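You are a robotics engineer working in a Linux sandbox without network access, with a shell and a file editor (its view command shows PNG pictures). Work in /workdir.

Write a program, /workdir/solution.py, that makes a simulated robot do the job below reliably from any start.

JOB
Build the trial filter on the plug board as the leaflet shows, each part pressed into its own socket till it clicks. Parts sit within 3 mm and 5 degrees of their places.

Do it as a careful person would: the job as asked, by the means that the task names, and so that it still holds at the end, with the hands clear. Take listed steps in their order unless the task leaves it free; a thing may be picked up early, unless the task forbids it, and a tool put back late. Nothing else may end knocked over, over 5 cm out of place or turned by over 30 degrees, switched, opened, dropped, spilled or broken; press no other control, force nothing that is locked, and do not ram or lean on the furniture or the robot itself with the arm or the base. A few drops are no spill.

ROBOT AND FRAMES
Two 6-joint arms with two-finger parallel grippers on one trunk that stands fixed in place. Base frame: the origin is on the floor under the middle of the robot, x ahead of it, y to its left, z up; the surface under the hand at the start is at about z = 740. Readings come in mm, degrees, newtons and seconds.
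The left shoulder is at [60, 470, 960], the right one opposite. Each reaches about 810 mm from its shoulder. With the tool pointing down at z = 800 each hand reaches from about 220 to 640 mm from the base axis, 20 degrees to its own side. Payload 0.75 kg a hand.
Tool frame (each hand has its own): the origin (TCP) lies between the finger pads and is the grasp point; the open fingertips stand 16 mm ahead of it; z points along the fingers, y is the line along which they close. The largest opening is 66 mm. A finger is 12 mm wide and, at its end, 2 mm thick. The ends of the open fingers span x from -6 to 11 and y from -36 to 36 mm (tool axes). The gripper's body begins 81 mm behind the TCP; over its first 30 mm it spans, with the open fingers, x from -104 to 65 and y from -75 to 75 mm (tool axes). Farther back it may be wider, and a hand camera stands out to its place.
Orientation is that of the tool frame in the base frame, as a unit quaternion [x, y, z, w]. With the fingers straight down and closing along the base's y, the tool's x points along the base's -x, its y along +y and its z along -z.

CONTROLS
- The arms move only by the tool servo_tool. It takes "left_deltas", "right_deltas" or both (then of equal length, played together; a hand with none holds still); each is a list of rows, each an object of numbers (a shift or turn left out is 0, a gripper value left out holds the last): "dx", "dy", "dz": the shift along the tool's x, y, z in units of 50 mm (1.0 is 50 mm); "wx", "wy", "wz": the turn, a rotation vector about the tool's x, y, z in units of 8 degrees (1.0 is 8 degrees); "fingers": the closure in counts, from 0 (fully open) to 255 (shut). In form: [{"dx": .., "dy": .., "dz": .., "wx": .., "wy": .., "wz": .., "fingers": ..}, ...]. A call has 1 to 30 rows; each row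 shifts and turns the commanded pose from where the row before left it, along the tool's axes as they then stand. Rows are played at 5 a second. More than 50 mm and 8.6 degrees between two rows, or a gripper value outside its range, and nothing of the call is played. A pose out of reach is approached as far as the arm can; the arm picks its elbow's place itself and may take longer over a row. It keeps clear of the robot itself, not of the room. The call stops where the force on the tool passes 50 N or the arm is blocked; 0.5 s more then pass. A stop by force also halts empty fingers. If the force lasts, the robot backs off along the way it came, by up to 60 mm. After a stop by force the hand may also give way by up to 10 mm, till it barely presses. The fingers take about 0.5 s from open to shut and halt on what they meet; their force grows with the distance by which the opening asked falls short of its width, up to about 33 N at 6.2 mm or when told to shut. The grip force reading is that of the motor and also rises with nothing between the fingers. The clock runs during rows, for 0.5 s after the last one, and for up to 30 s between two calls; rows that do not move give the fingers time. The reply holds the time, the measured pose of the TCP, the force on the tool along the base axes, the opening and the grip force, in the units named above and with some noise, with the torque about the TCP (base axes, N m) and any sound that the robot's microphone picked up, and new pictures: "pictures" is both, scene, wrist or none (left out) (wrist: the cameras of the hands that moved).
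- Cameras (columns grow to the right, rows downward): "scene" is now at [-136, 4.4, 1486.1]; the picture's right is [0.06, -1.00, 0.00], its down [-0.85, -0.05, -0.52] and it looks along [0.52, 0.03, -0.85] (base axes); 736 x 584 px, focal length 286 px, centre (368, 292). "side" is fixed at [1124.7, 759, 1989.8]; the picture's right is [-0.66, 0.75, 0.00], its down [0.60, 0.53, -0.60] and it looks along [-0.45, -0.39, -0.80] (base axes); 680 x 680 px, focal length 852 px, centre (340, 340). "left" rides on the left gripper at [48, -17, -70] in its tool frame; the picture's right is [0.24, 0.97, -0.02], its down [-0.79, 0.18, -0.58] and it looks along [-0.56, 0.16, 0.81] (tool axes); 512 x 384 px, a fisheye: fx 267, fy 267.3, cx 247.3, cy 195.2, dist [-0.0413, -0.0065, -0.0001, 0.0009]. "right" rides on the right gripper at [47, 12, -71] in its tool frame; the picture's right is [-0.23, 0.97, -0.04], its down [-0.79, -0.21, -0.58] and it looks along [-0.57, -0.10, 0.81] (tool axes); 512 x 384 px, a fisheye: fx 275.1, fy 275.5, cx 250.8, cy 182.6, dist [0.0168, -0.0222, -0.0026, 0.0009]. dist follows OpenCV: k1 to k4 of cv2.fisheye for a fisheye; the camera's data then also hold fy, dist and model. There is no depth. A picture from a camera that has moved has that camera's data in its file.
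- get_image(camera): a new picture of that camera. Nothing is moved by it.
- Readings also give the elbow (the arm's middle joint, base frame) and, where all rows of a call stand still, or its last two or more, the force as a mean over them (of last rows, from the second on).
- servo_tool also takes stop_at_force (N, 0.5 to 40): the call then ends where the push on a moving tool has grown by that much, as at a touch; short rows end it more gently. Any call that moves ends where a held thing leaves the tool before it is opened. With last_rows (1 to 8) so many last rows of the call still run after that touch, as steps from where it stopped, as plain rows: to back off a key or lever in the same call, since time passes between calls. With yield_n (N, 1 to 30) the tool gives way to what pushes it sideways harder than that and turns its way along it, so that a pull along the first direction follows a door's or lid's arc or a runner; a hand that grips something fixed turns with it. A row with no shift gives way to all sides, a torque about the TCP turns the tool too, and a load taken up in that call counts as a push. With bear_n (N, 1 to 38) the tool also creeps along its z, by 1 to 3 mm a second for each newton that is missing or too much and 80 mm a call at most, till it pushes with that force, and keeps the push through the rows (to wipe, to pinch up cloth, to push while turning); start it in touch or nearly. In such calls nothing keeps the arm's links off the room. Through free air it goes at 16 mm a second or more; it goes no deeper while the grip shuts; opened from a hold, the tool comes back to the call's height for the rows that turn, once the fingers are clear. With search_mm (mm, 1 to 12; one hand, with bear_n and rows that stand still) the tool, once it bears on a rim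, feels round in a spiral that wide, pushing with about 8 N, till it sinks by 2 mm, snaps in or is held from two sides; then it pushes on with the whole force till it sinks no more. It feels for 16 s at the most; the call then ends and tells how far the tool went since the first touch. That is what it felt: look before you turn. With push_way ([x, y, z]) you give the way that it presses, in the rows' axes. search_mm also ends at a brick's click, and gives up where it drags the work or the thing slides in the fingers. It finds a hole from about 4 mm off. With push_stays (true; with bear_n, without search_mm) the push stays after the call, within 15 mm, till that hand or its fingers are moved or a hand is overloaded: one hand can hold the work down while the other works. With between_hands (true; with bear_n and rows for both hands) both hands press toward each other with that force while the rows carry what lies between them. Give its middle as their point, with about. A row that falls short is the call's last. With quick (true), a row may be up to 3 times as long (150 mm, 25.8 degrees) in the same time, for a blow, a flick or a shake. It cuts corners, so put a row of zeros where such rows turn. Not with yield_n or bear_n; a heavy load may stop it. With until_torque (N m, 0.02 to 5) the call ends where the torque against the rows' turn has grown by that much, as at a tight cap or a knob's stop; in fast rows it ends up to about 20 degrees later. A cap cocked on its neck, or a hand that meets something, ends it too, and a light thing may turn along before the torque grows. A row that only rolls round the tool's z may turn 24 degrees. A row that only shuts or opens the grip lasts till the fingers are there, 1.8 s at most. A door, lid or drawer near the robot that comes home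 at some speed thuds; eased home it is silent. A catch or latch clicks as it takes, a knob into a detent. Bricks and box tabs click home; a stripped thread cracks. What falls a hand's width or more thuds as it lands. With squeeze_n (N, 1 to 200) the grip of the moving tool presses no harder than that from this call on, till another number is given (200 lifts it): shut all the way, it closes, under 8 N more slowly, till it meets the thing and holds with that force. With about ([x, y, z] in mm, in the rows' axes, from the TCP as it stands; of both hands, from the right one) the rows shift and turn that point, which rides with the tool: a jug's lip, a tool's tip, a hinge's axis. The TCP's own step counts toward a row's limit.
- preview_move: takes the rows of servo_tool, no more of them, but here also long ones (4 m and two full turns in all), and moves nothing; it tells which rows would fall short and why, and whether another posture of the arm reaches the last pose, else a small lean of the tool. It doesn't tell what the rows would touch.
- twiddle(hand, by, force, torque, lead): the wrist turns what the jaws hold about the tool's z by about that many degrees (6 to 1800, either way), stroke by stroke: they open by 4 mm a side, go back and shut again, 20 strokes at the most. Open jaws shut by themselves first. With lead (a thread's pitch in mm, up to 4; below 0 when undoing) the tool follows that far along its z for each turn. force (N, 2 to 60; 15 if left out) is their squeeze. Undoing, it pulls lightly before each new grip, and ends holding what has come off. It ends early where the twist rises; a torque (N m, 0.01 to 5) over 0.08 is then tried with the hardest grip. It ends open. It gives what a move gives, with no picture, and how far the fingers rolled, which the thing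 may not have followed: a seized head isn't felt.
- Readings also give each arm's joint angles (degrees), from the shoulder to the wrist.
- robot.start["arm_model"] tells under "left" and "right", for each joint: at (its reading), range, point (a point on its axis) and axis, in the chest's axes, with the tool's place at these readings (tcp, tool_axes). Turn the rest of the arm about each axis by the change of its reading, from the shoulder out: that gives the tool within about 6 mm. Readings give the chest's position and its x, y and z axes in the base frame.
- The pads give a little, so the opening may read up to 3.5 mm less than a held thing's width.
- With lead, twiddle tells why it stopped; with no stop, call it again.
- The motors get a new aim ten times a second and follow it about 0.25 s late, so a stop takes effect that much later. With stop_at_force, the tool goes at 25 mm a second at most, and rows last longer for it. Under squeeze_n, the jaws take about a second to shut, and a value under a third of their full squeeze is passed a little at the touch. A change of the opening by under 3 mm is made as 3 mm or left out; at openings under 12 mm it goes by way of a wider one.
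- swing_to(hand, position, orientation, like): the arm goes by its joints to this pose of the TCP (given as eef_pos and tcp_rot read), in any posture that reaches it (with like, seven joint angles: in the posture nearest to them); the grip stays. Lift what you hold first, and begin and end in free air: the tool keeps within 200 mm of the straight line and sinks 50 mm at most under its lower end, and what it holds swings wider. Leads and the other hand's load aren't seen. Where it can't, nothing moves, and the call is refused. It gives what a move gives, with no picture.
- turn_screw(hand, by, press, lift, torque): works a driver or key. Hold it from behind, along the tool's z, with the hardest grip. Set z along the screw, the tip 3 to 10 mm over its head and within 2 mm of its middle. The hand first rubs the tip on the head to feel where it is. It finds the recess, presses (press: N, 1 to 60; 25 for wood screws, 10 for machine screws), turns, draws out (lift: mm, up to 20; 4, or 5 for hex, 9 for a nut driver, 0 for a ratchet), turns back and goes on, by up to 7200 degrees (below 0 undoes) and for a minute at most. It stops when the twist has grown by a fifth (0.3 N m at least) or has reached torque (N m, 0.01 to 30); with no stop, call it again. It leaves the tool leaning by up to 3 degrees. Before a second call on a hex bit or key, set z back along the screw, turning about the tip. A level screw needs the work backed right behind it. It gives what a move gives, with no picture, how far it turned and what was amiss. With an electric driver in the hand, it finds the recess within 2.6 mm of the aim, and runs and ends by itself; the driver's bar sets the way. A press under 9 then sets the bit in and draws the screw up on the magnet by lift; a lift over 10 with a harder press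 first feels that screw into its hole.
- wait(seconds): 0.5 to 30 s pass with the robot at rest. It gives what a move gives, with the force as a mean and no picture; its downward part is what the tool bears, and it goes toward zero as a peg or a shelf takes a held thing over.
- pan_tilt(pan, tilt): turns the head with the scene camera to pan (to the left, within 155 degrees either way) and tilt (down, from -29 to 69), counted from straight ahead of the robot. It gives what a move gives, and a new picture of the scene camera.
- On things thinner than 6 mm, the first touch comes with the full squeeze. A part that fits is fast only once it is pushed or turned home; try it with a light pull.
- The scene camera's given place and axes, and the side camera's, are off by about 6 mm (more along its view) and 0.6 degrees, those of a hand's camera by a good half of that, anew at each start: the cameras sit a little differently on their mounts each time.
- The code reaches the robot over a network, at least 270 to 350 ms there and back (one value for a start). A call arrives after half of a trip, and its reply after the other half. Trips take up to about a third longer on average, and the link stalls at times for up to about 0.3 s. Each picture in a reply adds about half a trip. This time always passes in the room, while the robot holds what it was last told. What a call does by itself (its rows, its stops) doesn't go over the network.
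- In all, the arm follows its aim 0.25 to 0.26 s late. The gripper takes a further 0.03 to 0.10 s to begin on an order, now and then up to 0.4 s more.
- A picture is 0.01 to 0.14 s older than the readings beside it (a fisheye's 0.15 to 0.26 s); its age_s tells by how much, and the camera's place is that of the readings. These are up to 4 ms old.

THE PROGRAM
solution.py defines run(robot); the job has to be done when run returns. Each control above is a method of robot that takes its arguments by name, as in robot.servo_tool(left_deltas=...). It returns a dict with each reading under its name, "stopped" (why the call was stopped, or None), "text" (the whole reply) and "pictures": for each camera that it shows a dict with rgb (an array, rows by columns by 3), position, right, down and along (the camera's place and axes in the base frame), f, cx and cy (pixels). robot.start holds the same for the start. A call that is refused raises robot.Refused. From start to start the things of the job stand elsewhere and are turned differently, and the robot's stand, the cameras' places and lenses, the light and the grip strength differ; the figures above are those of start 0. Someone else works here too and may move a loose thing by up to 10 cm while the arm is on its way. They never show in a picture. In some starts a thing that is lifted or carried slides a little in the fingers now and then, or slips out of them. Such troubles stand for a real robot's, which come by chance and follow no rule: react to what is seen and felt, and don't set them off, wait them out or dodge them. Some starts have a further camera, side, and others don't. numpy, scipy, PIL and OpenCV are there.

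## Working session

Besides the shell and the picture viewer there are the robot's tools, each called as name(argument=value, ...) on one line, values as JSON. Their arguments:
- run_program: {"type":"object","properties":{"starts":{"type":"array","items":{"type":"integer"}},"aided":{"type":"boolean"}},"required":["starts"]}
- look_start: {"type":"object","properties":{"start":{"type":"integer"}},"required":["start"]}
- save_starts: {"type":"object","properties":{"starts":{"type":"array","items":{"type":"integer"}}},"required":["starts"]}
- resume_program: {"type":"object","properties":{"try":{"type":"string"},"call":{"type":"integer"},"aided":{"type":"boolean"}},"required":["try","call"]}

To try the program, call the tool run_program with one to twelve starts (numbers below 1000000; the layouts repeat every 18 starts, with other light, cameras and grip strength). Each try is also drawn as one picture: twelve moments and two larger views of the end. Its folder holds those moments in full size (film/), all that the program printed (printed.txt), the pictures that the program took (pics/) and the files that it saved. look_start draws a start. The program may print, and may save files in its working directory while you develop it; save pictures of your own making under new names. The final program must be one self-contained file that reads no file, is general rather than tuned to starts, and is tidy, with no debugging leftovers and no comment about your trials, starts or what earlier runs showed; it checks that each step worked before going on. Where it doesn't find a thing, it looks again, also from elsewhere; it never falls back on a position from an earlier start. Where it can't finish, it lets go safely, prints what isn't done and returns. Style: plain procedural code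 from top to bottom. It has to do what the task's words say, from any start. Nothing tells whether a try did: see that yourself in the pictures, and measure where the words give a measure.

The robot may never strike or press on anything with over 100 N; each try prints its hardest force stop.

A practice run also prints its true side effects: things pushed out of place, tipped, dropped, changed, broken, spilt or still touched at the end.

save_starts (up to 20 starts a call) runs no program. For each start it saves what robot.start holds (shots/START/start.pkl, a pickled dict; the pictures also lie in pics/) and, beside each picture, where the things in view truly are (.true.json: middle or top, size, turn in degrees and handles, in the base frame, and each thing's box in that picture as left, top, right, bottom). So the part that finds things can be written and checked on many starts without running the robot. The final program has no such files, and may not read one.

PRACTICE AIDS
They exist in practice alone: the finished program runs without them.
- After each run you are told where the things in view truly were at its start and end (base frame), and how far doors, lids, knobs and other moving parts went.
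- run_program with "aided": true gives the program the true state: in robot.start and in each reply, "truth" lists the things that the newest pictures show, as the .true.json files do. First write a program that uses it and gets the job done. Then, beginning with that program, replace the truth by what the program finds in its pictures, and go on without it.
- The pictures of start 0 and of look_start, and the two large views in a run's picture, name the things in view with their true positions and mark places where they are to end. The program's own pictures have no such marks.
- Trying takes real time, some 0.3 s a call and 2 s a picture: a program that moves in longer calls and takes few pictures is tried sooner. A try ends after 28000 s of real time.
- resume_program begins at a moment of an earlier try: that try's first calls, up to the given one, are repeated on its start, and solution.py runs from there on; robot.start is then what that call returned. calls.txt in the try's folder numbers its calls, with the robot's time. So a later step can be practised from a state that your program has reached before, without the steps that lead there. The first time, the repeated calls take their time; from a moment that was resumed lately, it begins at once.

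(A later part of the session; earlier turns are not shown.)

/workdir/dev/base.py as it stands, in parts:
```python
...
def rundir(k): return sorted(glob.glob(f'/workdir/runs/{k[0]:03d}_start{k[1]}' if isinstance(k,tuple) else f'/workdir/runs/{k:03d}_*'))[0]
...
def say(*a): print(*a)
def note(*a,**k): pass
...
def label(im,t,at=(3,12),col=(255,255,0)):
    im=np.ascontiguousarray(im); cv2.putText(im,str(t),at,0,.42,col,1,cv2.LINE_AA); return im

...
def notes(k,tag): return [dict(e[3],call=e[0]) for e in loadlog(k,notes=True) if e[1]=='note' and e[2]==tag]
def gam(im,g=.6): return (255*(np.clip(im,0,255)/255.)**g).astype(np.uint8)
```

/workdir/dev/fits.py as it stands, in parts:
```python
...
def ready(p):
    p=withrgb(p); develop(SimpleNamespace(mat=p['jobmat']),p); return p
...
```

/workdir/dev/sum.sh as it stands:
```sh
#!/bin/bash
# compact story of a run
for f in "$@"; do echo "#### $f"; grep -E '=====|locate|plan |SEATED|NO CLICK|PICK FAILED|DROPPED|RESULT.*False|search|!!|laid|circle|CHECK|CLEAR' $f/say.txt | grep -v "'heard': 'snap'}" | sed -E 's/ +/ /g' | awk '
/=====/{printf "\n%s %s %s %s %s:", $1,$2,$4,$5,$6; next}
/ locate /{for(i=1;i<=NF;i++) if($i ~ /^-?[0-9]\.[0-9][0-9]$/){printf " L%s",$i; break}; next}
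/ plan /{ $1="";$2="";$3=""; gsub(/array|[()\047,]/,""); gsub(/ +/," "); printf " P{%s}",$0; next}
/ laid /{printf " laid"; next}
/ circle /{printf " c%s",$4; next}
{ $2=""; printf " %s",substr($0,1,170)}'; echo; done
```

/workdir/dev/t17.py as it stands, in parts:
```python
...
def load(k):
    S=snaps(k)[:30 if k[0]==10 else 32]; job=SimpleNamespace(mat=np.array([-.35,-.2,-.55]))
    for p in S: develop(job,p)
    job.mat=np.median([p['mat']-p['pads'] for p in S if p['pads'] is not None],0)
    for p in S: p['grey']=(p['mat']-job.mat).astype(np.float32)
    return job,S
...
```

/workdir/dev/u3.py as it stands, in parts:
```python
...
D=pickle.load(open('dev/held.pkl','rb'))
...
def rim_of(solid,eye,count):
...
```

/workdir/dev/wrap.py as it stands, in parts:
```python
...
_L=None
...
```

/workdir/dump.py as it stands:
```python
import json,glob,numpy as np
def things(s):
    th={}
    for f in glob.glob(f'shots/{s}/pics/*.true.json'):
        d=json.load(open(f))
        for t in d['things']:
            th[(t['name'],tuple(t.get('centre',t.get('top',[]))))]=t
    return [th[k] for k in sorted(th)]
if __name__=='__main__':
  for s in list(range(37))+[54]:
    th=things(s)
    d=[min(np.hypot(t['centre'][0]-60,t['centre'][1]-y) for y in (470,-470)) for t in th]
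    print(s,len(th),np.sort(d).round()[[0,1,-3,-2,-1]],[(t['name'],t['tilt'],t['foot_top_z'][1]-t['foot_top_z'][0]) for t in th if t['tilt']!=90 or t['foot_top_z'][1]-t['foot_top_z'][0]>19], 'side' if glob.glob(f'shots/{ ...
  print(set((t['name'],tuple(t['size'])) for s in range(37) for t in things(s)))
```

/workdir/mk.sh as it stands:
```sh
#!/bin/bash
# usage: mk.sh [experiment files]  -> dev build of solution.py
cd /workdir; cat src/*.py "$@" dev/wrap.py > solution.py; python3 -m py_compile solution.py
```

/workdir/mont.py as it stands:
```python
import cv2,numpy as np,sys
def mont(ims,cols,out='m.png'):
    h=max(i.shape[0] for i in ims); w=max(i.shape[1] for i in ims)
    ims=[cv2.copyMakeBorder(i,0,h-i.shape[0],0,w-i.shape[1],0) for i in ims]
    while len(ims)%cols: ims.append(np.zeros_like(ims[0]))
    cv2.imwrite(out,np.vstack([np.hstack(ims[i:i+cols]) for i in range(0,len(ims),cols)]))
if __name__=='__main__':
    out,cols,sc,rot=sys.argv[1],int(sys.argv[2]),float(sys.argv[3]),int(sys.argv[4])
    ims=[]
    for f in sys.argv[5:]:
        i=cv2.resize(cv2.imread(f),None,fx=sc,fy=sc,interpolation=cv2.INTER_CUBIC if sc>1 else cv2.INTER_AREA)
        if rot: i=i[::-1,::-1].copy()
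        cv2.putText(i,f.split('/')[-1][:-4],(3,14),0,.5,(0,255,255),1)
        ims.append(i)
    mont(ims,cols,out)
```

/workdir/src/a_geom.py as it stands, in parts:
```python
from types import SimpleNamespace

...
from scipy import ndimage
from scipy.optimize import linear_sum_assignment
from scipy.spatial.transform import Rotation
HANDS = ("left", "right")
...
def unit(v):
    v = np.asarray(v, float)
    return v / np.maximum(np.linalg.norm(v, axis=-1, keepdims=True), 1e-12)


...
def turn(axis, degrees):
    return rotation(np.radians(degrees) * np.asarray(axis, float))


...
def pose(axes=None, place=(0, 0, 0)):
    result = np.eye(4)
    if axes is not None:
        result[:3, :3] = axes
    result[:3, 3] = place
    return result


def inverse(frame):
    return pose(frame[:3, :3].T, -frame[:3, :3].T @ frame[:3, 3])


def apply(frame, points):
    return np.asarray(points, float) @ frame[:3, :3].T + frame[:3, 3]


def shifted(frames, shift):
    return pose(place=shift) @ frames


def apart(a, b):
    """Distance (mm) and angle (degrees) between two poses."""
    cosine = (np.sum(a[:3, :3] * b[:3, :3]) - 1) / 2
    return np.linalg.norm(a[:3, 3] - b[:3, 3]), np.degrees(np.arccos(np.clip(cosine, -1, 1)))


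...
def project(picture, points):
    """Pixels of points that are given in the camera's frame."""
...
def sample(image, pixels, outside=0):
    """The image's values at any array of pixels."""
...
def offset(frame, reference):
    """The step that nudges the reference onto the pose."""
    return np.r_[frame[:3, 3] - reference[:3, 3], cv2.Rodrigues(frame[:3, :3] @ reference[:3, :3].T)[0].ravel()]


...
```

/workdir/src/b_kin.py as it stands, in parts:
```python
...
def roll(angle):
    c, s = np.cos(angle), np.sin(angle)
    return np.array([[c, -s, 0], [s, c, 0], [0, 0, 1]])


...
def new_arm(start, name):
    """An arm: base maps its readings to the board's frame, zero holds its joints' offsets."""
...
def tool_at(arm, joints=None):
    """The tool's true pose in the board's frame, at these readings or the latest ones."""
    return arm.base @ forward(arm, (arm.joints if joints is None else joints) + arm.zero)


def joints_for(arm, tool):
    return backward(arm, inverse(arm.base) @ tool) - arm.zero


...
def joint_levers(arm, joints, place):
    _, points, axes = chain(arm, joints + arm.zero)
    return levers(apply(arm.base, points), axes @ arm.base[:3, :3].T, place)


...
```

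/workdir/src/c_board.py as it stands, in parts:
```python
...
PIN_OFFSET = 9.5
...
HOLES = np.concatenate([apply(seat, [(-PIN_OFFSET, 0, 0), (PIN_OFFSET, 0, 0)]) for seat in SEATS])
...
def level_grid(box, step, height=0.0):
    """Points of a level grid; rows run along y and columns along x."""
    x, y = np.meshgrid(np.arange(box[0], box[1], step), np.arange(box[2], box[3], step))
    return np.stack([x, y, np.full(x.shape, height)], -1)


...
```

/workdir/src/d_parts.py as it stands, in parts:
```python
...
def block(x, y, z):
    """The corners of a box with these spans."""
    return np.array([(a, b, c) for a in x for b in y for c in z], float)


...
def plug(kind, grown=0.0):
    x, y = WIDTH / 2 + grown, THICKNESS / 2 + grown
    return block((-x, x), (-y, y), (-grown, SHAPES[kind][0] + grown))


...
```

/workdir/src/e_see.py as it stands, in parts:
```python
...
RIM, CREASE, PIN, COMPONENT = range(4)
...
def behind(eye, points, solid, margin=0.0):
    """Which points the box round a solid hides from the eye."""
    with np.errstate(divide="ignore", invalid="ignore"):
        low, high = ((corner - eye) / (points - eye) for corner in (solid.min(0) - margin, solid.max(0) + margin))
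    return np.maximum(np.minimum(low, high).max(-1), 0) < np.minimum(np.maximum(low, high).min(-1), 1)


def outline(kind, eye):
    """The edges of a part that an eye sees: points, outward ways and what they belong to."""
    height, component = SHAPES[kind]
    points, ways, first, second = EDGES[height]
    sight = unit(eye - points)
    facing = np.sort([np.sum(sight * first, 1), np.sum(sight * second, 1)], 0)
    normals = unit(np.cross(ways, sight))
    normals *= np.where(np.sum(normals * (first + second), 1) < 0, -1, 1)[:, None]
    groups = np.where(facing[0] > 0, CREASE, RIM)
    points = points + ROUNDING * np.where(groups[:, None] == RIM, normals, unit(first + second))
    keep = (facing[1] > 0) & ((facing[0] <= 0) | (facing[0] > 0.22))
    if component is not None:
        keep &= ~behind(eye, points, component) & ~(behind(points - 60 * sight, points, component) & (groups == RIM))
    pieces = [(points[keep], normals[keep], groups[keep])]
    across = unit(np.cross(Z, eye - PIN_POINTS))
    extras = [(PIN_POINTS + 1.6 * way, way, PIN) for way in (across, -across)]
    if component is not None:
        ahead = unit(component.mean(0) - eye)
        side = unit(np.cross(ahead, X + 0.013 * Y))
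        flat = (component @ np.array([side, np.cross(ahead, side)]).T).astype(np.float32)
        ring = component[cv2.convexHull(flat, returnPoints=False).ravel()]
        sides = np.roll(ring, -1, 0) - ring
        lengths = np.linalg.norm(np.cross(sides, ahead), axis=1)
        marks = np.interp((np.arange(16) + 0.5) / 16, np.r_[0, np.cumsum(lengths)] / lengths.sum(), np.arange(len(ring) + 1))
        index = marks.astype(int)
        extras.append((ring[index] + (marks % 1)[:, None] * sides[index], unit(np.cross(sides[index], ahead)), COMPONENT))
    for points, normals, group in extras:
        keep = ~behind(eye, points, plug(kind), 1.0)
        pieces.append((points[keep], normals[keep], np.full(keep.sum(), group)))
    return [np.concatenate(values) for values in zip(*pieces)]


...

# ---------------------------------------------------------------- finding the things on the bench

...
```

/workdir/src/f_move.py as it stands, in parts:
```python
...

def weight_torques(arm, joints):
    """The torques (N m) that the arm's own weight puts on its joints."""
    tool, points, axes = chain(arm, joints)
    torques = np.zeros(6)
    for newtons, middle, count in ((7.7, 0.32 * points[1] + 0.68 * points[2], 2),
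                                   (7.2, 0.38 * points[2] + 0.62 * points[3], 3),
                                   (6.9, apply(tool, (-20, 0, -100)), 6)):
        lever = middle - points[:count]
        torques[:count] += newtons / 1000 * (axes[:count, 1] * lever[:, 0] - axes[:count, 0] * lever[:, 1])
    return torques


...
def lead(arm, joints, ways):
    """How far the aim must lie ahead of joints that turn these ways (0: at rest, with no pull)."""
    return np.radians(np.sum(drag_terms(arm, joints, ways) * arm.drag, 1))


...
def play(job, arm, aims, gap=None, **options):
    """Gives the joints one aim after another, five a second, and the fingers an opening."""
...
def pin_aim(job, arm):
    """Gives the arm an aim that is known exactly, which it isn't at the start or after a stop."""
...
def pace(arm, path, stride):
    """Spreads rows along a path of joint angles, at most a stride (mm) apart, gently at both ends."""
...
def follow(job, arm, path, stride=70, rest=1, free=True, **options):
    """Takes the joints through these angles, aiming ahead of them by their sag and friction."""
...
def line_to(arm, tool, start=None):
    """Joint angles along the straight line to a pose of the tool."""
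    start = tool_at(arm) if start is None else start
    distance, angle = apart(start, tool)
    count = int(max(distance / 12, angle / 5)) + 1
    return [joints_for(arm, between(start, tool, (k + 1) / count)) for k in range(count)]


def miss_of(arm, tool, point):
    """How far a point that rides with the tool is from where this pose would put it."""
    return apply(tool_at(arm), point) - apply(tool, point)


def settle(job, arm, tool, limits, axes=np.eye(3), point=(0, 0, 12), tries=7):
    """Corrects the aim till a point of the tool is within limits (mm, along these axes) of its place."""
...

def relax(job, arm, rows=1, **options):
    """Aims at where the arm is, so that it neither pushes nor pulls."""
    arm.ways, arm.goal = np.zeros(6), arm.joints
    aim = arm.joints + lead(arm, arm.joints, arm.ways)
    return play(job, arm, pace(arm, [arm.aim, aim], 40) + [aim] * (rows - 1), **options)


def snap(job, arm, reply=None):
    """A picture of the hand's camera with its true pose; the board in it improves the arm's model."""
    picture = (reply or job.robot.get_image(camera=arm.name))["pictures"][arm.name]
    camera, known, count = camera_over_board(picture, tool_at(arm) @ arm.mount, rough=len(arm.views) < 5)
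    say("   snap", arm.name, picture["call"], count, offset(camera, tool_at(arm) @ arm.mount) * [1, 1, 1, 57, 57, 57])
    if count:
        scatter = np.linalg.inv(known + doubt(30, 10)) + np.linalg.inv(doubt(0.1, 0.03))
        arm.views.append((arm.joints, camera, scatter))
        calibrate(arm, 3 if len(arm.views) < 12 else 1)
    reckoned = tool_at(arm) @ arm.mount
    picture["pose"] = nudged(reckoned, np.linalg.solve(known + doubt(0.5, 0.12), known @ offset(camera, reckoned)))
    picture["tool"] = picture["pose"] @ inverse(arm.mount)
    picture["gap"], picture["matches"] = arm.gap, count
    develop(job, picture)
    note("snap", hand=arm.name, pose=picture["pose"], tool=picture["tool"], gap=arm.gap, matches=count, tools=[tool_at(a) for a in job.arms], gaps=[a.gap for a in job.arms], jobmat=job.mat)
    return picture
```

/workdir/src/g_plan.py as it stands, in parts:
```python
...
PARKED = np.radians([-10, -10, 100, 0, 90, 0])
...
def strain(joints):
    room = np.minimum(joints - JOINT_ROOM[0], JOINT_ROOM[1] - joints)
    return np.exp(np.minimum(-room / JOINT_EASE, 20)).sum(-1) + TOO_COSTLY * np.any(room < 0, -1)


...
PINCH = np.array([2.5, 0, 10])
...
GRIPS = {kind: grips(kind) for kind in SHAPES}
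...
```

```bash
cd /workdir && cat dev/e4.py | head -40; cut -c1-150 runs/007_start1/say.txt | head -70
```

```text
def row(a,b):
    d=inverse(a)@b; w=np.degrees(rotation_vector(d))/8; t=d[:3,3]/50
    return dict(zip(('dx','dy','dz','wx','wy','wz'),map(float,[*t,*w])))
def run(robot):
    s=robot.start
    D=turn(Y,180); T=pose(D,[500,470,900])
    robot.swing_to(hand='left',position=T[:3,3].tolist(),orientation=[0,1,0,0])
    def test(tag,step,n=8,still=1,**kw):
        nonlocal T
        E=[]
        for i in range(n):
            N=nudged(T,np.r_[step[:3],np.radians(step[3:])]); r=robot.servo_tool(left_deltas=[row(T,N)]+[{'dx':0}]*still,**kw); T=N
            o=offset(read_tool(r,'left'),T); E.append(np.r_[o[:3],np.degrees(o[3:])*10])
        E=np.array(E); say(tag,'y',E[:,1],'rx',E[:,3],'rz',E[:,5])
    test('y2',np.array([0,2,0,0,0,0.]))
    test('y2 quick',np.array([0,2,0,0,0,0.]),quick=True)
    test('y2 still0',np.array([0,2,0,0,0,0.]),still=0)
    test('y2 still4',np.array([0,2,0,0,0,0.]),still=4)
    test('y.3',np.array([0,.3,0,0,0,0.]),n=12)
    test('y.01',np.array([0,.01,0,0,0,0.]))
    test('zero',np.zeros(6))
    test('y-10',np.array([0,-10,0,0,0,0.]))
    test('rz.5',np.array([0,0,0,0,0,.5]))
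    test('rz.1',np.array([0,0,0,0,0,.1]))
    test('y2 saf',np.array([0,2,0,0,0,0.]),stop_at_force=35)
[9 11s] y2 y [-1.5 -0.4 -0.4 -0.2 -1.7 -1.5 -1.5 -1.5] rx [ 0.  -0.  -0.  -0.  -0.   0.   0.  -1.1] rz [ 0.   1.1  1.1  1.1  1.1  0.   0.  -0. ]
[17 21s] y2 quick y [-1.9 -0.8 -1.  -0.5 -1.1 -1.6 -0.9 -0.6] rx [-1.1 -1.1 -1.1 -1.1 -1.1 -1.1 -1.1 -1.1] rz [ 1.1  1.1  1.1 -0.  -0.  -0.  -0.   1.1
[25 29s] y2 still0 y [-0.9 -1.2 -1.3 -1.8 -1.8 -1.9 -2.2 -1.4] rx [-1.1 -2.3 -2.3 -2.3 -2.3 -2.3 -2.3 -2.3] rz [ 1.1  1.1 -0.  -0.  -0.  -0.  -0.   1.
[33 43s] y2 still4 y [-1.5 -1.5 -1.2 -1.8 -1.  -0.5 -1.1 -0.6] rx [-2.3 -2.3 -2.3 -2.3 -2.3 -2.3 -2.3 -2.3] rz [ 1.1 -0.  -0.  -0.  -0.   1.1  1.1  1.
[45 57s] y.3 y [-0.5 -0.5 -0.8 -1.1 -1.  -1.3 -1.2  0.1 -0.2 -0.5 -0.8 -0.9] rx [-2.3 -2.3 -2.3 -2.3 -2.3 -2.3 -2.3 -2.3 -2.3 -2.3 -2.3 -2.3] rz [ 1.1
[53 66s] y.01 y [-0.9 -0.9 -0.9 -0.9 -0.9 -1.  -1.  -1. ] rx [-2.3 -2.3 -2.3 -2.3 -2.3 -2.3 -2.3 -2.3] rz [-0. -0. -0. -0. -0. -0. -0. -0.]
[61 76s] zero y [-1. -1. -1. -1. -1. -1. -1. -1.] rx [-2.3 -2.3 -2.3 -2.3 -2.3 -2.3 -2.3 -2.3] rz [-0. -0. -0. -0. -0. -0. -0. -0.]
[69 85s] y-10 y [1.9 2.7 2.5 2.1 1.7 1.4 1.2 0.9] rx [-2.3 -2.3 -2.3 -1.1 -1.1  0.   0.   1.1] rz [-0.  -0.  -1.1 -0.  -0.   0.  -1.1  0. ]
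[77 95s] rz.5 y [0.9 0.9 0.9 1.  1.  1.  0.9 0.9] rx [1.1 1.  0.9 0.8 0.7 0.6 0.5 0.4] rz [-1.6 -2.  -2.4 -2.8 -4.4 -3.6 -0.6 -2.2]
[85 104s] rz.1 y [0.9 0.9 0.9 0.9 0.9 0.9 0.9 0.9] rx [0.4 0.3 0.3 0.3 0.3 0.3 0.3 0.2] rz [-3.2 -0.7 -1.7 -2.7 -3.7 -0.1 -1.1 -2.1]
[93 114s] y2 saf y [-1.  -0.4 -0.1 -1.1 -0.9 -0.9 -1.  -1.1] rx [0.2 0.2 0.2 0.2 0.2 0.2 0.2 0.1] rz [-2.1 -2.1 -2.1 -2.1 -1.  -1.  -1.  -2.1]
```

```bash
cd /workdir && python3 - <<'EOF'
s=open('src/f_move.py').read()
s=s.replace('''def relax(job''','''def move_joints(job, arm, steps, rows=2):
    """Turns some joints by these steps; friction holds the others, whose aims are left slack."""
    arm.ways, arm.goal = np.sign(steps), arm.joints + steps
    first = arm.joints + lead(arm, arm.joints, 0.7 * arm.ways)
    last = arm.goal + lead(arm, arm.goal, arm.ways)
    return play(job, arm, [*pace(arm, [arm.aim, first], 15)[:-1], *np.linspace(first, last, rows + 1)])


def line_up(job, arm, tool, point):
    """Turns a joint or two at a time till the shoulder alone can lower a point of the tool onto its place."""
    choices = [list(joints) for count in (1, 2, 3) for joints in combinations((0, 2, 3, 4, 5), count)]
    extra = np.zeros(6)
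    for attempt in range(14):
        slope = joint_levers(arm, arm.joints, apply(tool_at(arm), point))
        miss = np.r_[miss_of(arm, tool, point), offset(tool_at(arm), tool)[3:]]
        landing = np.diag([1, 1, 0, 14, 14, 10]) @ (np.eye(6) - np.outer(slope[:, 1] / slope[2, 1], np.eye(6)[2]))
        say("   line up", landing @ miss, miss[2])
        if arm.adrift or (np.linalg.norm(landing @ miss * (1, 1, 0, 0.6, 0.6, 0.6)) < 0.45 + 0.025 * attempt and miss[2] > 1):
            break
        best = (np.inf, None)
        for joints in choices:
            steps = np.zeros(6)
            steps[joints] = -np.linalg.lstsq(landing @ slope[:, joints], landing @ miss, rcond=None)[0]
            scatter = np.sum((landing @ slope * STOP_SCATTER)[:, joints] ** 2)
            best = min(best, (np.sum((landing @ (miss + slope @ steps)) ** 2) + scatter, steps), key=first_of)
        steps, before = best[1], arm.joints
        height = miss[2] + slope[2] @ steps
        steps[1] = (6 - height) / slope[2, 1] if height < 2.5 else 0
        extra = extra * (np.sign(extra) == np.sign(steps))
        move_joints(job, arm, steps + extra, rows=1)
        note("step", steps=steps, extra=extra, moved=arm.joints - before, lead=arm.aim - arm.joints)
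        extra = (extra + 0.7 * steps) * (np.abs(arm.joints - before) < 0.3 * np.abs(steps))


def relax(job''')
s=s.replace("def weight_torques","STOP_SCATTER = np.radians([0.06, 0.1, 0.12, 0.2, 0.2, 0.3])  # how exactly each joint stops\n\n\ndef weight_torques")
open('src/f_move.py','w').write(s)
s=open('src/a_geom.py').read()
s=s.replace("from types","from itertools import combinations\nfrom types")
open('src/a_geom.py','w').write(s)
EOF
cat > dev/e12.py <<'EOF'
def run(robot):
    job = SimpleNamespace(robot=robot, arms=[new_arm(robot.start, name) for name in HANDS], clicked=False)
    rng=np.random.default_rng(0)
    for arm in job.arms:
        pin_aim(job, arm); follow(job, arm, [PARKED])
    hold=inverse(GRIPS['fuse'][0][72]); tips=apply(hold,-15*Z)
    for arm in job.arms:
        for k in range(8): follow(job,arm,[PARKED+np.radians([10,15,-10,0,-20,0])+np.radians(rng.uniform(-1,1,6)*[8,12,8,30,15,40])])
        for k in range(14):
            while True:
                seat=pose(turn(Z,rng.uniform(0,360)),(rng.uniform(470,630),arm.shoulder[1]-arm.side*rng.uniform(0,60),880)); tool=seat@inverse(hold)
                if strain(joints_for(arm,tool))<.3 and strain(joints_for(arm,shifted(tool,60*Z)))<.3: break
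            for mode in 'AB':
                over=shifted(tool,55*Z); follow(job,arm,[joints_for(arm,over),*line_to(arm,shifted(tool,8*Z),over)],rest=2); n=_L.n
                if mode=='A':
                    settle(job,arm,shifted(tool,4*Z),(.7,.7,2.5),point=tips); follow(job,arm,line_to(arm,tool),stride=4,free=False)
                else:
                    line_up(job,arm,tool,tips); q=arm.joints
                    move_joints(job,arm,-np.eye(6)[1]*miss_of(arm,tool,tips)[2]/joint_levers(arm,arm.joints,apply(tool,tips))[2,1],rows=3)
                m=miss_of(arm,tool,tips); sl=joint_levers(arm,arm.joints,apply(tool,tips))[:3,1]
                say('LAND',mode,_L.n-n,m-(mode=='B')*sl*m[2]/sl[2],m[2],apart(tool_at(arm),tool)[1],np.degrees(arm.joints-q)*10 if mode=='B' else '')
        follow(job, arm, [PARKED])
EOF
./mk.sh dev/e12.py; python3 - <<'EOF'
import sys; sys.path.insert(0,'/workdir/dev')
from base import *
for k in (62,64,66,68,70,71,72,73,74,75,76,78,104,105,108,109): print(k,apply(GRIPS['fuse'][0][k],(48,0,-70)))
EOF
```

```text
62 [ 0.   91.77 18.01]
64 [ 0.   91.05 24.4 ]
66 [ 0.   89.9  30.72]
68 [ 0.   88.3  36.94]
70 [ 0.   86.28 43.04]
71 [  0.    16.57 101.53]
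72 [ 0.   83.83 48.98]
73 [  0.    10.21 102.47]
74 [ 0.   80.98 54.73]
75 [  0.     3.81 102.96]
76 [ 0.   77.73 60.27]
78 [ 0.   74.11 65.58]
104 [  0.     2.62 103.  ]
105 [  0.   -77.73  60.27]
108 [  0.   -10.21 102.47]
109 [  0.   -83.83  48.98]
```

run_program(starts=[8,11,12])

```text
start 8: the program ran to its end; ended at 581 s after 318 calls; force stops 0; side effects: none; picture: runs/017_start8/film.png
truly, at the start (base frame, mm): fuse plug middle [769.0, -426.0, 757.0], turned 152.0 degrees; large choke middle [502.0, -525.0, 757.0], turned -16.0 degrees; small choke middle [344.0, 60.0, 757.0], turned 149.0 degrees; line link middle [722.0, 325.0, 757.0], turned 169.0 degrees; neutral link middle [302.0, -255.0, 757.0], turned -72.0 degrees; large choke middle [479.0, 475.0, 757.0], turned -109.0 degrees; small choke middle [429.0, 240.0, 757.0], turned -117.0 degrees; neutral link middle [395.0, -462.0, 757.0], turned 49.0 degrees; earth link middle [333.0, 347.0, 757.0], turned 82.0 degrees; ferrite plug middle [303.0, -129.0, 757.0], turned -65.0 degrees; earth link middle [329.0, 145.0, 757.0], turned -8.0 degrees; earth link middle [641.0, 51.0, 757.0], turned 145.0 degrees; varistor plug middle [632.0, -104.0, 757.0], turned -3.0 degrees; resistor plug middle [342.0, 245.0, 757.0], turned -141.0 degrees; film capacitor middle [392.0, -275.0, 757.0], turned 64.0 degrees; film capacitor middle [524.0, 224.0, 759.0], turned 49.0 degrees
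truly, at the end (base frame, mm): fuse plug middle [769.0, -426.0, 757.0], turned 152.0 degrees; large choke middle [502.0, -525.0, 757.0], turned -16.0 degrees; small choke middle [344.0, 60.0, 757.0], turned 149.0 degrees; line link middle [722.0, 325.0, 757.0], turned 169.0 degrees; neutral link middle [302.0, -255.0, 757.0], turned -72.0 degrees; large choke middle [479.0, 475.0, 757.0], turned -109.0 degrees; small choke middle [429.0, 240.0, 757.0], turned -117.0 degrees; neutral link middle [395.0, -462.0, 757.0], turned 49.0 degrees; earth link middle [333.0, 347.0, 757.0], turned 82.0 degrees; ferrite plug middle [303.0, -129.0, 757.0], turned -65.0 degrees; earth link middle [329.0, 145.0, 757.0], turned -8.0 degrees; earth link middle [641.0, 51.0, 757.0], turned 145.0 degrees; varistor plug middle [632.0, -104.0, 757.0], turned -3.0 degrees; resistor plug middle [342.0, 245.0, 757.0], turned -141.0 degrees; film capacitor middle [392.0, -275.0, 757.0], turned 64.0 degrees; film capacitor middle [524.0, 224.0, 759.0], turned 49.0 degrees
calls 318 pics 4 real 380s cpu 2s

start 11: the program ran to its end; ended at 561 s after 313 calls; force stops 0; side effects: none; picture: runs/017_start11/film.png
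truly, at the start (base frame, mm): fuse plug middle [726.0, -377.0, 757.0], turned 135.0 degrees; large choke middle [572.0, -483.0, 757.0], turned 18.0 degrees; small choke middle [236.0, 303.0, 757.0], turned -179.0 degrees; line link middle [287.0, 92.0, 757.0], turned -159.0 degrees; neutral link middle [382.0, -474.0, 757.0], turned -49.0 degrees; large choke middle [614.0, 177.0, 757.0], turned -112.0 degrees; small choke middle [705.0, 286.0, 757.0], turned 59.0 degrees; neutral link middle [636.0, -463.0, 757.0], turned -41.0 degrees; earth link middle [624.0, 326.0, 757.0], turned -120.0 degrees; ferrite plug middle [299.0, -166.0, 757.0], turned 141.0 degrees; earth link middle [261.0, 164.0, 757.0], turned -79.0 degrees; earth link middle [463.0, 252.0, 757.0], turned -62.0 degrees; varistor plug middle [719.0, -282.0, 757.0], turned 12.0 degrees; resistor plug middle [289.0, 16.0, 757.0], turned -44.0 degrees; film capacitor middle [593.0, -266.0, 757.0], turned -84.0 degrees; film capacitor middle [368.0, 432.0, 757.0], turned 28.0 degrees
truly, at the end (base frame, mm): fuse plug middle [726.0, -377.0, 757.0], turned 135.0 degrees; large choke middle [572.0, -483.0, 757.0], turned 18.0 degrees; small choke middle [236.0, 303.0, 757.0], turned -179.0 degrees; line link middle [287.0, 92.0, 757.0], turned -159.0 degrees; neutral link middle [382.0, -474.0, 757.0], turned -49.0 degrees; large choke middle [614.0, 177.0, 757.0], turned -112.0 degrees; small choke middle [705.0, 286.0, 757.0], turned 59.0 degrees; neutral link middle [636.0, -463.0, 757.0], turned -41.0 degrees; earth link middle [624.0, 326.0, 757.0], turned -120.0 degrees; ferrite plug middle [299.0, -166.0, 757.0], turned 141.0 degrees; earth link middle [261.0, 164.0, 757.0], turned -79.0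 degrees; earth link middle [463.0, 252.0, 757.0], turned -62.0 degrees; varistor plug middle [719.0, -282.0, 757.0], turned 12.0 degrees; resistor plug middle [289.0, 16.0, 757.0], turned -44.0 degrees; film capacitor middle [593.0, -266.0, 757.0], turned -84.0 degrees; film capacitor middle [368.0, 432.0, 757.0], turned 28.0 degrees
calls 313 pics 4 real 377s cpu 2s

start 12: the program ran to its end; ended at 502 s after 284 calls; force stops 0; side effects: none; picture: runs/017_start12/film.png
truly, at the start (base frame, mm): fuse plug middle [292.0, -455.0, 755.0], turned 80.0 degrees; large choke middle [411.0, -407.0, 755.0], turned -58.0 degrees; small choke middle [582.0, 155.0, 755.0], turned -44.0 degrees; line link middle [456.0, 506.0, 755.0], turned 21.0 degrees; neutral link middle [394.0, -461.0, 755.0], turned 75.0 degrees; large choke middle [692.0, 383.0, 755.0], turned 121.0 degrees; small choke middle [294.0, 484.0, 755.0], turned -81.0 degrees; neutral link middle [606.0, -273.0, 755.0], turned -130.0 degrees; earth link middle [374.0, 538.0, 755.0], turned 93.0 degrees; ferrite plug middle [297.0, -212.0, 755.0], turned -28.0 degrees; earth link middle [292.0, 278.0, 755.0], turned 30.0 degrees; earth link middle [373.0, 474.0, 755.0], turned -28.0 degrees; varistor plug middle [323.0, -397.0, 755.0], turned -82.0 degrees; resistor plug middle [523.0, 272.0, 755.0], turned -107.0 degrees; film capacitor middle [578.0, -403.0, 755.0], turned 136.0 degrees; film capacitor middle [527.0, 495.0, 755.0], turned 54.0 degrees
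truly, at the end (base frame, mm): fuse plug middle [292.0, -455.0, 755.0], turned 80.0 degrees; large choke middle [411.0, -407.0, 755.0], turned -58.0 degrees; small choke middle [582.0, 155.0, 755.0], turned -44.0 degrees; line link middle [456.0, 506.0, 755.0], turned 21.0 degrees; neutral link middle [394.0, -461.0, 755.0], turned 75.0 degrees; large choke middle [692.0, 383.0, 755.0], turned 121.0 degrees; small choke middle [294.0, 484.0, 755.0], turned -81.0 degrees; neutral link middle [606.0, -273.0, 755.0], turned -130.0 degrees; earth link middle [374.0, 538.0, 755.0], turned 93.0 degrees; ferrite plug middle [297.0, -212.0, 755.0], turned -28.0 degrees; earth link middle [292.0, 278.0, 755.0], turned 30.0 degrees; earth link middle [373.0, 474.0, 755.0], turned -28.0 degrees; varistor plug middle [323.0, -397.0, 755.0], turned -82.0 degrees; resistor plug middle [523.0, 272.0, 755.0], turned -107.0 degrees; film capacitor middle [578.0, -403.0, 755.0], turned 136.0 degrees; film capacitor middle [527.0, 495.0, 755.0], turned 54.0 degrees
calls 284 pics 4 real 331s cpu 2s
```

```bash
cd /workdir && cat > dev/u6.py <<'EOF'
from base import *
import re
num=lambda l,i=1:np.array(re.findall(r'\[([^\]]*)\]',l)[i].split(),float)
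run=int(sys.argv[1])
for s in map(int,sys.argv[2:]):
    txt=open(rundir((run,s))+'/say.txt').read().split('\n')
    for m in 'ABC':
        L=[l for l in txt if 'LAND '+m in l]
        if not L: continue
        E=np.array([np.linalg.norm(num(l)[:2]) for l in L]); N=[int(l.split()[4]) for l in L]
        print(s,m,'calls',np.mean(N).round(1),max(N),'err pct',np.percentile(E,(25,50,75,90,100)))
    print('  drift',np.abs(np.array([num(l,2) for l in txt if 'LAND B' in l])).mean(0))
    S=notes((run,s),'step'); st=np.degrees([x['steps'] for x in S]); mv=np.degrees([x['moved'] for x in S])
    print('  n',(st!=0).sum(0),'bias',np.array([np.mean(((mv-st)*np.sign(st))[st[:,j]!=0,j]) for j in range(6)]),'sd',np.array([np.std(((mv-st)*np.sign(st))[st[:,j]!=0,j]) for j in range(6)]),'idle',np.array([np.std(mv[st[:,j]==0,j]) for j in range(6)]))
EOF
cd dev; python3 u6.py 17 8 11 12 2>/dev/null; grep -A22 "LAND A" ../runs/017_start11/say.txt | grep -v settle | sed -n 20,50p
```

```text
8 A calls 3.5 8 err pct [0.32 0.52 0.94 1.2  1.41]
8 B calls 5.1 15 err pct [0.28 0.57 1.1  1.76 2.75]
  drift [ 0.41 13.07  0.69  1.25  1.43  1.44]
  n [43  0 28 44  1 91] bias [-0.02   nan  0.07 -0.08  0.33 -0.07] sd [0.11  nan 0.22 0.3  0.   0.36] idle [0.07 0.02 0.06 0.16 0.18 0.16]
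11 A calls 3.9 8 err pct [0.31 0.6  0.73 1.07 1.68]
11 B calls 4.5 11 err pct [0.36 0.57 0.82 1.16 2.  ]
  drift [ 0.42 11.92  0.63  1.27  1.54  2.01]
  n [25  0 29 31  2 71] bias [-0.07   nan  0.08 -0.05 -0.06 -0.1 ] sd [0.09  nan 0.27 0.43 0.13 0.36] idle [0.06 0.03 0.06 0.12 0.18 0.19]
12 A calls 3.4 8 err pct [0.22 0.52 0.81 1.06 1.27]
12 B calls 3.9 11 err pct [0.44 0.72 0.93 1.53 1.71]
  drift [0.24 9.88 0.36 1.07 1.38 1.74]
  n [23  0 27 22  0 65] bias [-0.04   nan -0.03 -0.1    nan -0.1 ] sd [0.07  nan 0.26 0.3   nan 0.27] idle [0.02 0.02 0.05 0.13 0.13 0.23]
[38 76s] LAND B 3 [ 0.2 -0.4  0. ] 1.69 0.72 [ 0.  11.6  0.  -0.3 -1.2 -2.3]
[41 82s] LAND A 2 [ 0.3 -0.1 -0.4] -0.45 0.32 
[42 84s]    line up [-2.5  0.7  0.   0.   0.3 -0. ] 9.12
[43 86s]    line up [-1.7  0.   0.  -0.   0.3  0.1] 9.55
[44 87s]    line up [-0.1 -0.1  0.   0.   0.2  0.1] 11.44
[45 89s] LAND B 3 [ 0.5 -0.4  0. ] 0.92 0.76 [-0.7 14.2 -0.7  1.2 -2.1 -3.1]
[54 102s] LAND A 8 [-1.6 -0.5 -0.7] -0.75 0.48 
[55 105s]    line up [-2.3 -0.2  0.   0.   0.3 -0. ] 8.90
[56 106s]    line up [-0.9 -0.1  0.   0.1  0.1  0.2] 9.33
[57 108s]    line up [ 0.7 -0.4  0.   0.1  0.1  0.2] 13.62
[58 109s]    line up [-0.4  0.1  0.   0.   0.4  0. ] 13.44
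[59 111s] LAND B 4 [-0.5  0.4  0. ] -0.29 1.68 [-0.4 17.6 -0.2 -0.1 -0.1 -1. ]
[63 120s] LAND A 3 [ 0.4 -0.4 -1.1] -1.09 0.23 
[64 122s]    line up [-0.4  0.4  0.  -0.1  0.2  0. ] 7.69
[65 124s]    line up [ 0.3  0.1  0.   0.   0.1 -0.1] 8.04
[66 125s] LAND B 2 [ 0.1 -0.3  0. ] -3.37 1.26 [ 0.1 11.7 -0.   1.1  0.7 -2.9]
[74 137s] LAND A 7 [-0.4  0.7 -0.4] -0.40 0.23 
[75 140s]    line up [-1.1  0.5  0.  -0.1  0.2 -0. ] 6.82
[76 141s]    line up [-0.5 -0.2  0.  -0.  -0.  -0.2] 7.39
[77 143s]    line up [-0.2 -0.3  0.   0.  -0.1 -0.3] 7.51
[78 144s] LAND B 3 [-0.6 -0.1  0. ] -1.76 2.01 [ 0.1 10.7 -0.8 -2.2  1.2  1.9]
[84 155s] LAND A 5 [-0.2 -0.  -2.3] -2.26 0.37 
[85 158s]    line up [-0.9 -1.1  0.   0.   0.2 -0. ] 9.13
[86 159s]    line up [-1.   0.1  0.   0.1  0.1  0.1] 10.16
[87 161s]    line up [-0.3  0.3  0.   0.1  0.1  0.2] 13.00
[88 163s] LAND B 3 [-0.9  0.2  0. ] -0.43 1.25 [-0.2 14.5 -1.7  1.9  2.2 -2.5]
[97 176s] LAND A 8 [-0.8 -0.4 -0.7] -0.69 0.19 
[98 178s]    line up [-1.5 -0.1  0.  -0.   0.2 -0. ] 8.14
[99 180s]    line up [-0.8  0.   0.  -0.   0.2 -0. ] 9.71
[100 181s]    line up [-0.9 -0.4  0.  -0.2  0.1  0.2] 9.33
[101 183s]    line up [-0.5 -0.6  0.  -0.1  0.4 -0.1] 10.84
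```

```bash
cd /workdir && python3 - <<'EOF'
s=open('src/f_move.py').read()
i=s.index('def move_joints'); j=s.index('def snap(')
s=s[:i]+s[j:]
s=s.replace("STOP_SCATTER = np.radians([0.06, 0.1, 0.12, 0.2, 0.2, 0.3])  # how exactly each joint stops\n\n\n","")
open('src/f_move.py','w').write(s)
s=open('src/a_geom.py').read()
s=s.replace("from itertools import combinations\n","").replace("import linear_sum_assignment","import linear_sum_assignment, minimize")
open('src/a_geom.py','w').write(s)
EOF
cat > dev/u7.py <<'EOF'
from u3 import *
import u3
def holes(p,idx):
    H=HOLES[2*idx:2*idx+2]; g=level_grid((-3,3.01,-3,3.01),.1).reshape(-1,3); v=inverse(p['pose']); ring=np.array([turn(Z,a)@X for a in range(0,360,20)]); L=np.ascontiguousarray(p['tones'][...,2]); out=[]
    for h in H:
        a,b=(sample(L,project(p,apply(v,h+g[:,None]+r*ring))) for r in (1.5,2.8)); s=np.sqrt(np.maximum(b-a,0)).mean(1); out.append(np.r_[g[s.argmax()],s.max()])
    return np.array(out)
for d in D[::2]:
    eye=apply(inverse(d['frame']),d['p']['pose'][:3,3])
    if abs(eye[1])<60: continue
    p=ready(d['p']); ax=p['tool'][:3,1]; B=np.array([ax,np.cross(Z,ax)]); h=holes(p,d['idx'])
    with np.printoptions(precision=1,sign=' '): print(d['run'][1],p['call'],d['idx'],p['matches'],(h[:,:3]@B.T).ravel(),h[:,3],'IN' if d['down'][2]<12.5 else 'out')
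EOF
cd dev; python3 u7.py
```

```text
0 57 0 26 [ 0.1  0.  -0.1 -0.3] [ 0.9  0.9] IN
0 297 5 125 [ 0.2 -0.2  0.3 -0.3] [ 1.   1.1] out
6 174 2 53 [ 0.2 -0.4  0.3 -0.4] [ 0.8  0.9] IN
6 277 4 77 [-0.  -0.   0.1 -0.2] [ 0.8  0.9] IN
7 96 2 51 [ 0.2 -0.3  0.1 -0.3] [ 0.8  0.8] IN
8 57 0 33 [-0.1 -0.1  0.1 -0.2] [ 1.2  1.1] out
8 108 2 48 [ 0.2 -0.3  0.2 -0.2] [ 1.  1.] out
8 218 4 75 [ 0.1 -0.  -0.  -0. ] [ 1.1  1.2] IN
8 264 16 84 [ 0.  -0.2 -0.1 -0.1] [ 1.2  1.2] IN
8 385 15 51 [-0.1 -0.3 -0.2 -0.4] [ 1.1  1.1] IN
8 432 13 81 [ 0.   0.3  0.   0.2] [ 0.9  1.1] IN
8 490 9 87 [ 0.1 -0.1  0.1 -0.1] [ 0.7  0.9] IN
8 535 11 44 [-0.1 -0.1 -0.  -0. ] [ 0.8  0.9] IN
9 59 0 31 [-0.1 -0.   0.1 -0.2] [ 1.1  1.1] out
9 107 2 46 [ 0.1 -0.2  0.3 -0.2] [ 1.   1.2] IN
9 144 5 107 [ 0.2 -0.2  0.3 -0.3] [ 1.   1.1] out
10 75 1 38 [ 0.1 -0.4  0.2 -0.3] [ 1.   1.1] IN
10 125 3 0 [ 0.2  0.1  0.2  0.1] [ 1.1  1.2] IN
10 184 6 93 [ 0.1 -0.1  0.2 -0.2] [ 1.   1.1] IN
10 236 7 72 [-0.  -0.1  0.1 -0.1] [ 0.9  1.2] IN
11 93 2 70 [ 0.1 -0.3  0.  -0.4] [ 1.  1.] IN
11 142 1 49 [ 0.2 -0.5  0.3 -0.5] [ 0.8  0.8] out
11 176 7 83 [ 0.1 -0.2 -0.1 -0.2] [ 0.8  0.8] out
11 227 6 146 [-0.  -0.1  0.1 -0. ] [ 0.9  0.9] IN
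11 324 19 65 [-0.1  0.1  0.   0.1] [ 0.8  1. ] IN
11 430 15 64 [-0.2 -0.2 -0.1 -0.2] [ 1.  1.] IN
11 480 13 73 [ 0.1  0.3  0.1  0.2] [ 0.7  0.8] IN
11 546 12 60 [ 0.1 -0.1  0.4 -0.1] [ 0.4  0.7] IN
11 614 11 46 [ 0.   0.1 -0.2 -0.1] [ 0.7  0.8] out
11 683 8 45 [-0.  -0.   0.  -0.1] [ 0.8  0.8] IN
12 86 1 42 [ 0.1 -0.1  0.3 -0.2] [ 1.   1.1] out
12 104 1 39 [ 0.2 -0.1  0.2  0.2] [ 0.9  0.5] out
12 134 1 45 [ 0.1 -0.2  0.2 -0.2] [ 1.   1.1] out
12 170 1 45 [ 0.1 -0.2  0.1 -0.2] [ 1.   1.1] out
12 216 2 49 [-0.1 -0.4 -0.1 -0.4] [ 0.9  0.9] out
13 57 0 26 [-0.  -0.   0.1 -0.2] [ 0.9  1.1] out
```

```bash
cd /workdir && python3 - <<'EOF'
s=open('src/e_see.py').read()
old=s[s.index("        ahead = unit(component.mean(0) - eye)"):s.index("    for points, normals, group in extras:")]
s=s.replace(old,"        extras.append((*rim_of(component, eye, 16), COMPONENT))\n")
s=s.replace('''def outline(kind, eye):''','''def rim_of(solid, eye, count):
    """Points spread round what an eye sees of a convex solid, and their outward ways."""
    ahead = unit(solid.mean(0) - eye)
    side = unit(np.cross(ahead, X + 0.013 * Y))
    flat = (solid @ np.array([side, np.cross(ahead, side)]).T).astype(np.float32)
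    ring = solid[cv2.convexHull(flat, returnPoints=False).ravel()]
    sides = np.roll(ring, -1, 0) - ring
    lengths = np.r_[0, np.cumsum(np.linalg.norm(np.cross(sides, ahead), axis=1))]
    marks = np.interp((np.arange(count) + 0.5) / count, lengths / lengths[-1], np.arange(len(lengths)))
    index = marks.astype(int)
    return ring[index] + (marks % 1)[:, None] * sides[index], unit(np.cross(sides[index], ahead))


def outline(kind, eye):''')
s=s.replace('''# ---------------------------------------------------------------- finding the things on the bench''','''# ---------------------------------------------------------------- seeing a part between the fingers

PIN_SHAPE = np.array([(radius * np.cos(a), radius * np.sin(a), z) for a in np.arange(12) * np.pi / 6
                      for z, radius in ((0, 1.8), (-11.5, 1.85), (-14, 1.4), (-15.3, 0.8))])


def close_outline(kind, eye):
    """A part's edges as seen from near by, with the pins' tips: points, outward ways and weights."""
    points, normals, groups = outline(kind, eye)
    weights = np.array([3, 1.5, 0, 0.7])[groups] * np.where((groups <= CREASE) & (np.abs(normals[:, 0]) > 0.7), 0.4, 1)
    pieces = [(points, normals, weights)]
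    for x in (-PIN_OFFSET, PIN_OFFSET):
        points, normals = rim_of(PIN_SHAPE + x * X, eye, 40)
        keep = ~behind(eye, points, plug(kind), 0.7)
        pieces.append((points[keep], normals[keep], np.where(points[keep, 2] < -13.5, 2.0, 1.0)))
    return [np.concatenate(values) for values in zip(*pieces)]


def edge_ways(picture):
    """For each pixel, how clearly an edge runs through it, as a vector at twice the angle of its normal."""
    dx, dy = (cv2.Sobel(picture["tones"], cv2.CV_32F, *order) / 8 for order in ((1, 0), (0, 1)))
    xx, yy, xy = (np.sum(a * b, 2) for a, b in ((dx, dx), (dy, dy), (dx, dy)))
    usual = (xx + yy + 0.01 ** 2) * (cv2.GaussianBlur(xx + yy, (0, 0), 2.5) + 0.02 ** 2)
    return np.dstack([xx - yy, 2 * xy]) / np.sqrt(usual)[..., None]


def held_pose(picture, kind, expected):
    """The pose of a held part, which may have slid and swung between the pads, after its score."""
    edges, view, eye = edge_ways(picture), inverse(picture["pose"]), picture["pose"][:3, 3]
    pinch, across = apply(picture["tool"], PINCH), picture["tool"][:3, 1]
    ahead = unit(expected[:3, 3] - eye)
    axes = np.array([across, unit(np.cross(ahead, across)), ahead])

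    def swung(angle):
        return pose(turn(across, angle), pinch) @ pose(place=-pinch) @ expected

    def scores(shape, angle, slides):
        points, normals, weights = shape
        local = apply(view @ swung(angle), [points, points + 0.3 * normals])
        x, y = unit(project(picture, local[1]) - project(picture, local[0])).T
        wanted = np.c_[x * x - y * y, 2 * x * y] * weights[:, None] / weights.sum()
        fits = np.sum(sample(edges, project(picture, local[0] + (slides @ axes @ view[:3, :3].T)[:, None])) * wanted, (1, 2))
        return fits - 0.025 * np.log1p(np.sum(slides ** 2, 1)) - 0.02 * np.log1p((angle / 2.5) ** 2)

    grid, trials = block((-1, -0.5, 0, 0.5, 1), np.arange(-10, 10.1, 0.5), (-9, -6, -3, 0, 3, 6, 9)), []
    for angle in range(-30, 31, 2):
        shape = close_outline(kind, apply(inverse(swung(angle)), eye))
        values = scores(shape, angle, grid)
        trials.append((values.max(), shape, np.r_[grid[values.argmax()], angle]))
    best = (-np.inf, None)
    for _, shape, start in sorted(trials, key=first_of)[-4:]:
        fit = minimize(lambda values: -scores(shape, values[3], values[None, :3])[0], start, method="Nelder-Mead",
                       options={"initial_simplex": start + np.eye(5, 4) * (0.3, 0.3, 1, 1), "xatol": 0.02})
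        best = max(best, (-fit.fun, shifted(swung(fit.x[3]), fit.x[:3] @ axes)), key=first_of)
    return best


# ---------------------------------------------------------------- finding the things on the bench''')
open('src/e_see.py','w').write(s)
EOF
cat > dev/u8.py <<'EOF'
from fits import *
import base
D=pickle.load(open('dev/held.pkl','rb'))
def crop2(p,kind,F,text,size=300,span=30):
    v=inverse(p['pose']); m=apply(v@F,3*Z); c=project(p,m); k=size/(2*span*p['f']/np.linalg.norm(m))
    im=cv2.warpAffine(gam(p['rgb'],.7),np.array([[k,0,size/2-k*c[0]],[0,k,size/2-k*c[1]]]),(size,size),flags=cv2.INTER_CUBIC)
    for q in (project(p,apply(v@F,list(close_outline(kind,inverse(v@F)[:3,3]))[0]))-c)*k+size/2: cv2.circle(im,tuple(np.round(q*8).astype(int).tolist()),5,(255,0,0),-1,cv2.LINE_AA,3)
    return label(im,text)
if __name__=='__main__':
  R=[]
  for d in D:
    eye=apply(inverse(d['frame']),d['p']['pose'][:3,3])
    if abs(eye[1])<60: continue
    p=ready(d['p']); s,F=held_pose(p,d['kind'],d['expected']); ax=p['tool'][:3,1]; B=np.array([ax,np.cross(Z,ax),Z]); ex=d['expected']; al=unit(ex[:3,3]-p['pose'][:3,3])
    e=B@(apply(F,-15*Z)-apply(d['frame'],-15*Z)); h=B@d['hover']; dp=apply(F,11*Z)-apply(ex,11*Z)
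    R.append([dp@ax,dp@np.cross(al,ax),dp@al,np.degrees(offset(F,ex)[3:]@ax),*(e+h)[:2],d['down'][2]+e[2],d['first'] and d['kind']!='large choke',s,d['run'][1],p['call']])
  R=np.array(R); F=R[:,7]>0; mad=lambda x:1.48*np.median(np.abs(x-np.median(x,0)),0)
  print('first: median',np.median(R[F,:4],0),'mad',mad(R[F,:4]),'sd',R[F,:4].std(0)); I=R[:,6]<12.7
  print('IN miss',np.median(R[I,4:6],0),mad(R[I,4:6]),'touch z',np.median(R[~I,6]),mad(R[~I,6]),'score',np.percentile(R[:,8],(0,10,50)))
  with np.printoptions(precision=1): print(R[F&((np.abs(R[:,3])>3)|(np.abs(R[:,2])>1.7))])
EOF
cd dev; time python3 u8.py
```

```text
first: median [0.18 0.21 0.55 0.94] mad [0.19 0.4  0.55 0.78] sd [0.25 0.58 0.78 1.57]
IN miss [ 0.15 -0.07] [0.34 0.79] touch z 14.7971051665138 0.7748447941220504 score [0.74 0.88 1.08]
[[  0.2  -0.1   1.9  -0.1   0.6   0.   12.9   1.    1.    6.   46. ]
 [  0.2   0.9   1.1  -3.9  -0.   -1.   11.5   1.    1.    6.  174. ]
 [  0.2   0.4   1.8   0.7  -0.4  -1.4   9.9   1.    1.3   8.  432. ]
 [  0.4   0.7   2.7   0.7   0.9  -2.1   6.7   1.    1.1   8.  508. ]
 [  0.2   0.1   2.    1.1   0.1  -1.3  14.8   1.    1.1   9.  123. ]
 [ -0.1  -0.6   0.5  -5.4  -0.2  -2.2  14.1   1.    1.2  11.  176. ]
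 [ -0.5   0.3   2.5   1.9   0.2  -1.6  14.8   1.    1.   11.  614. ]
 [  0.   -0.5   3.8   4.1   0.5  -1.4  15.2   1.    0.9  12.  205. ]]
real	0m15.427s
user	0m16.025s
sys	0m0.417s
```

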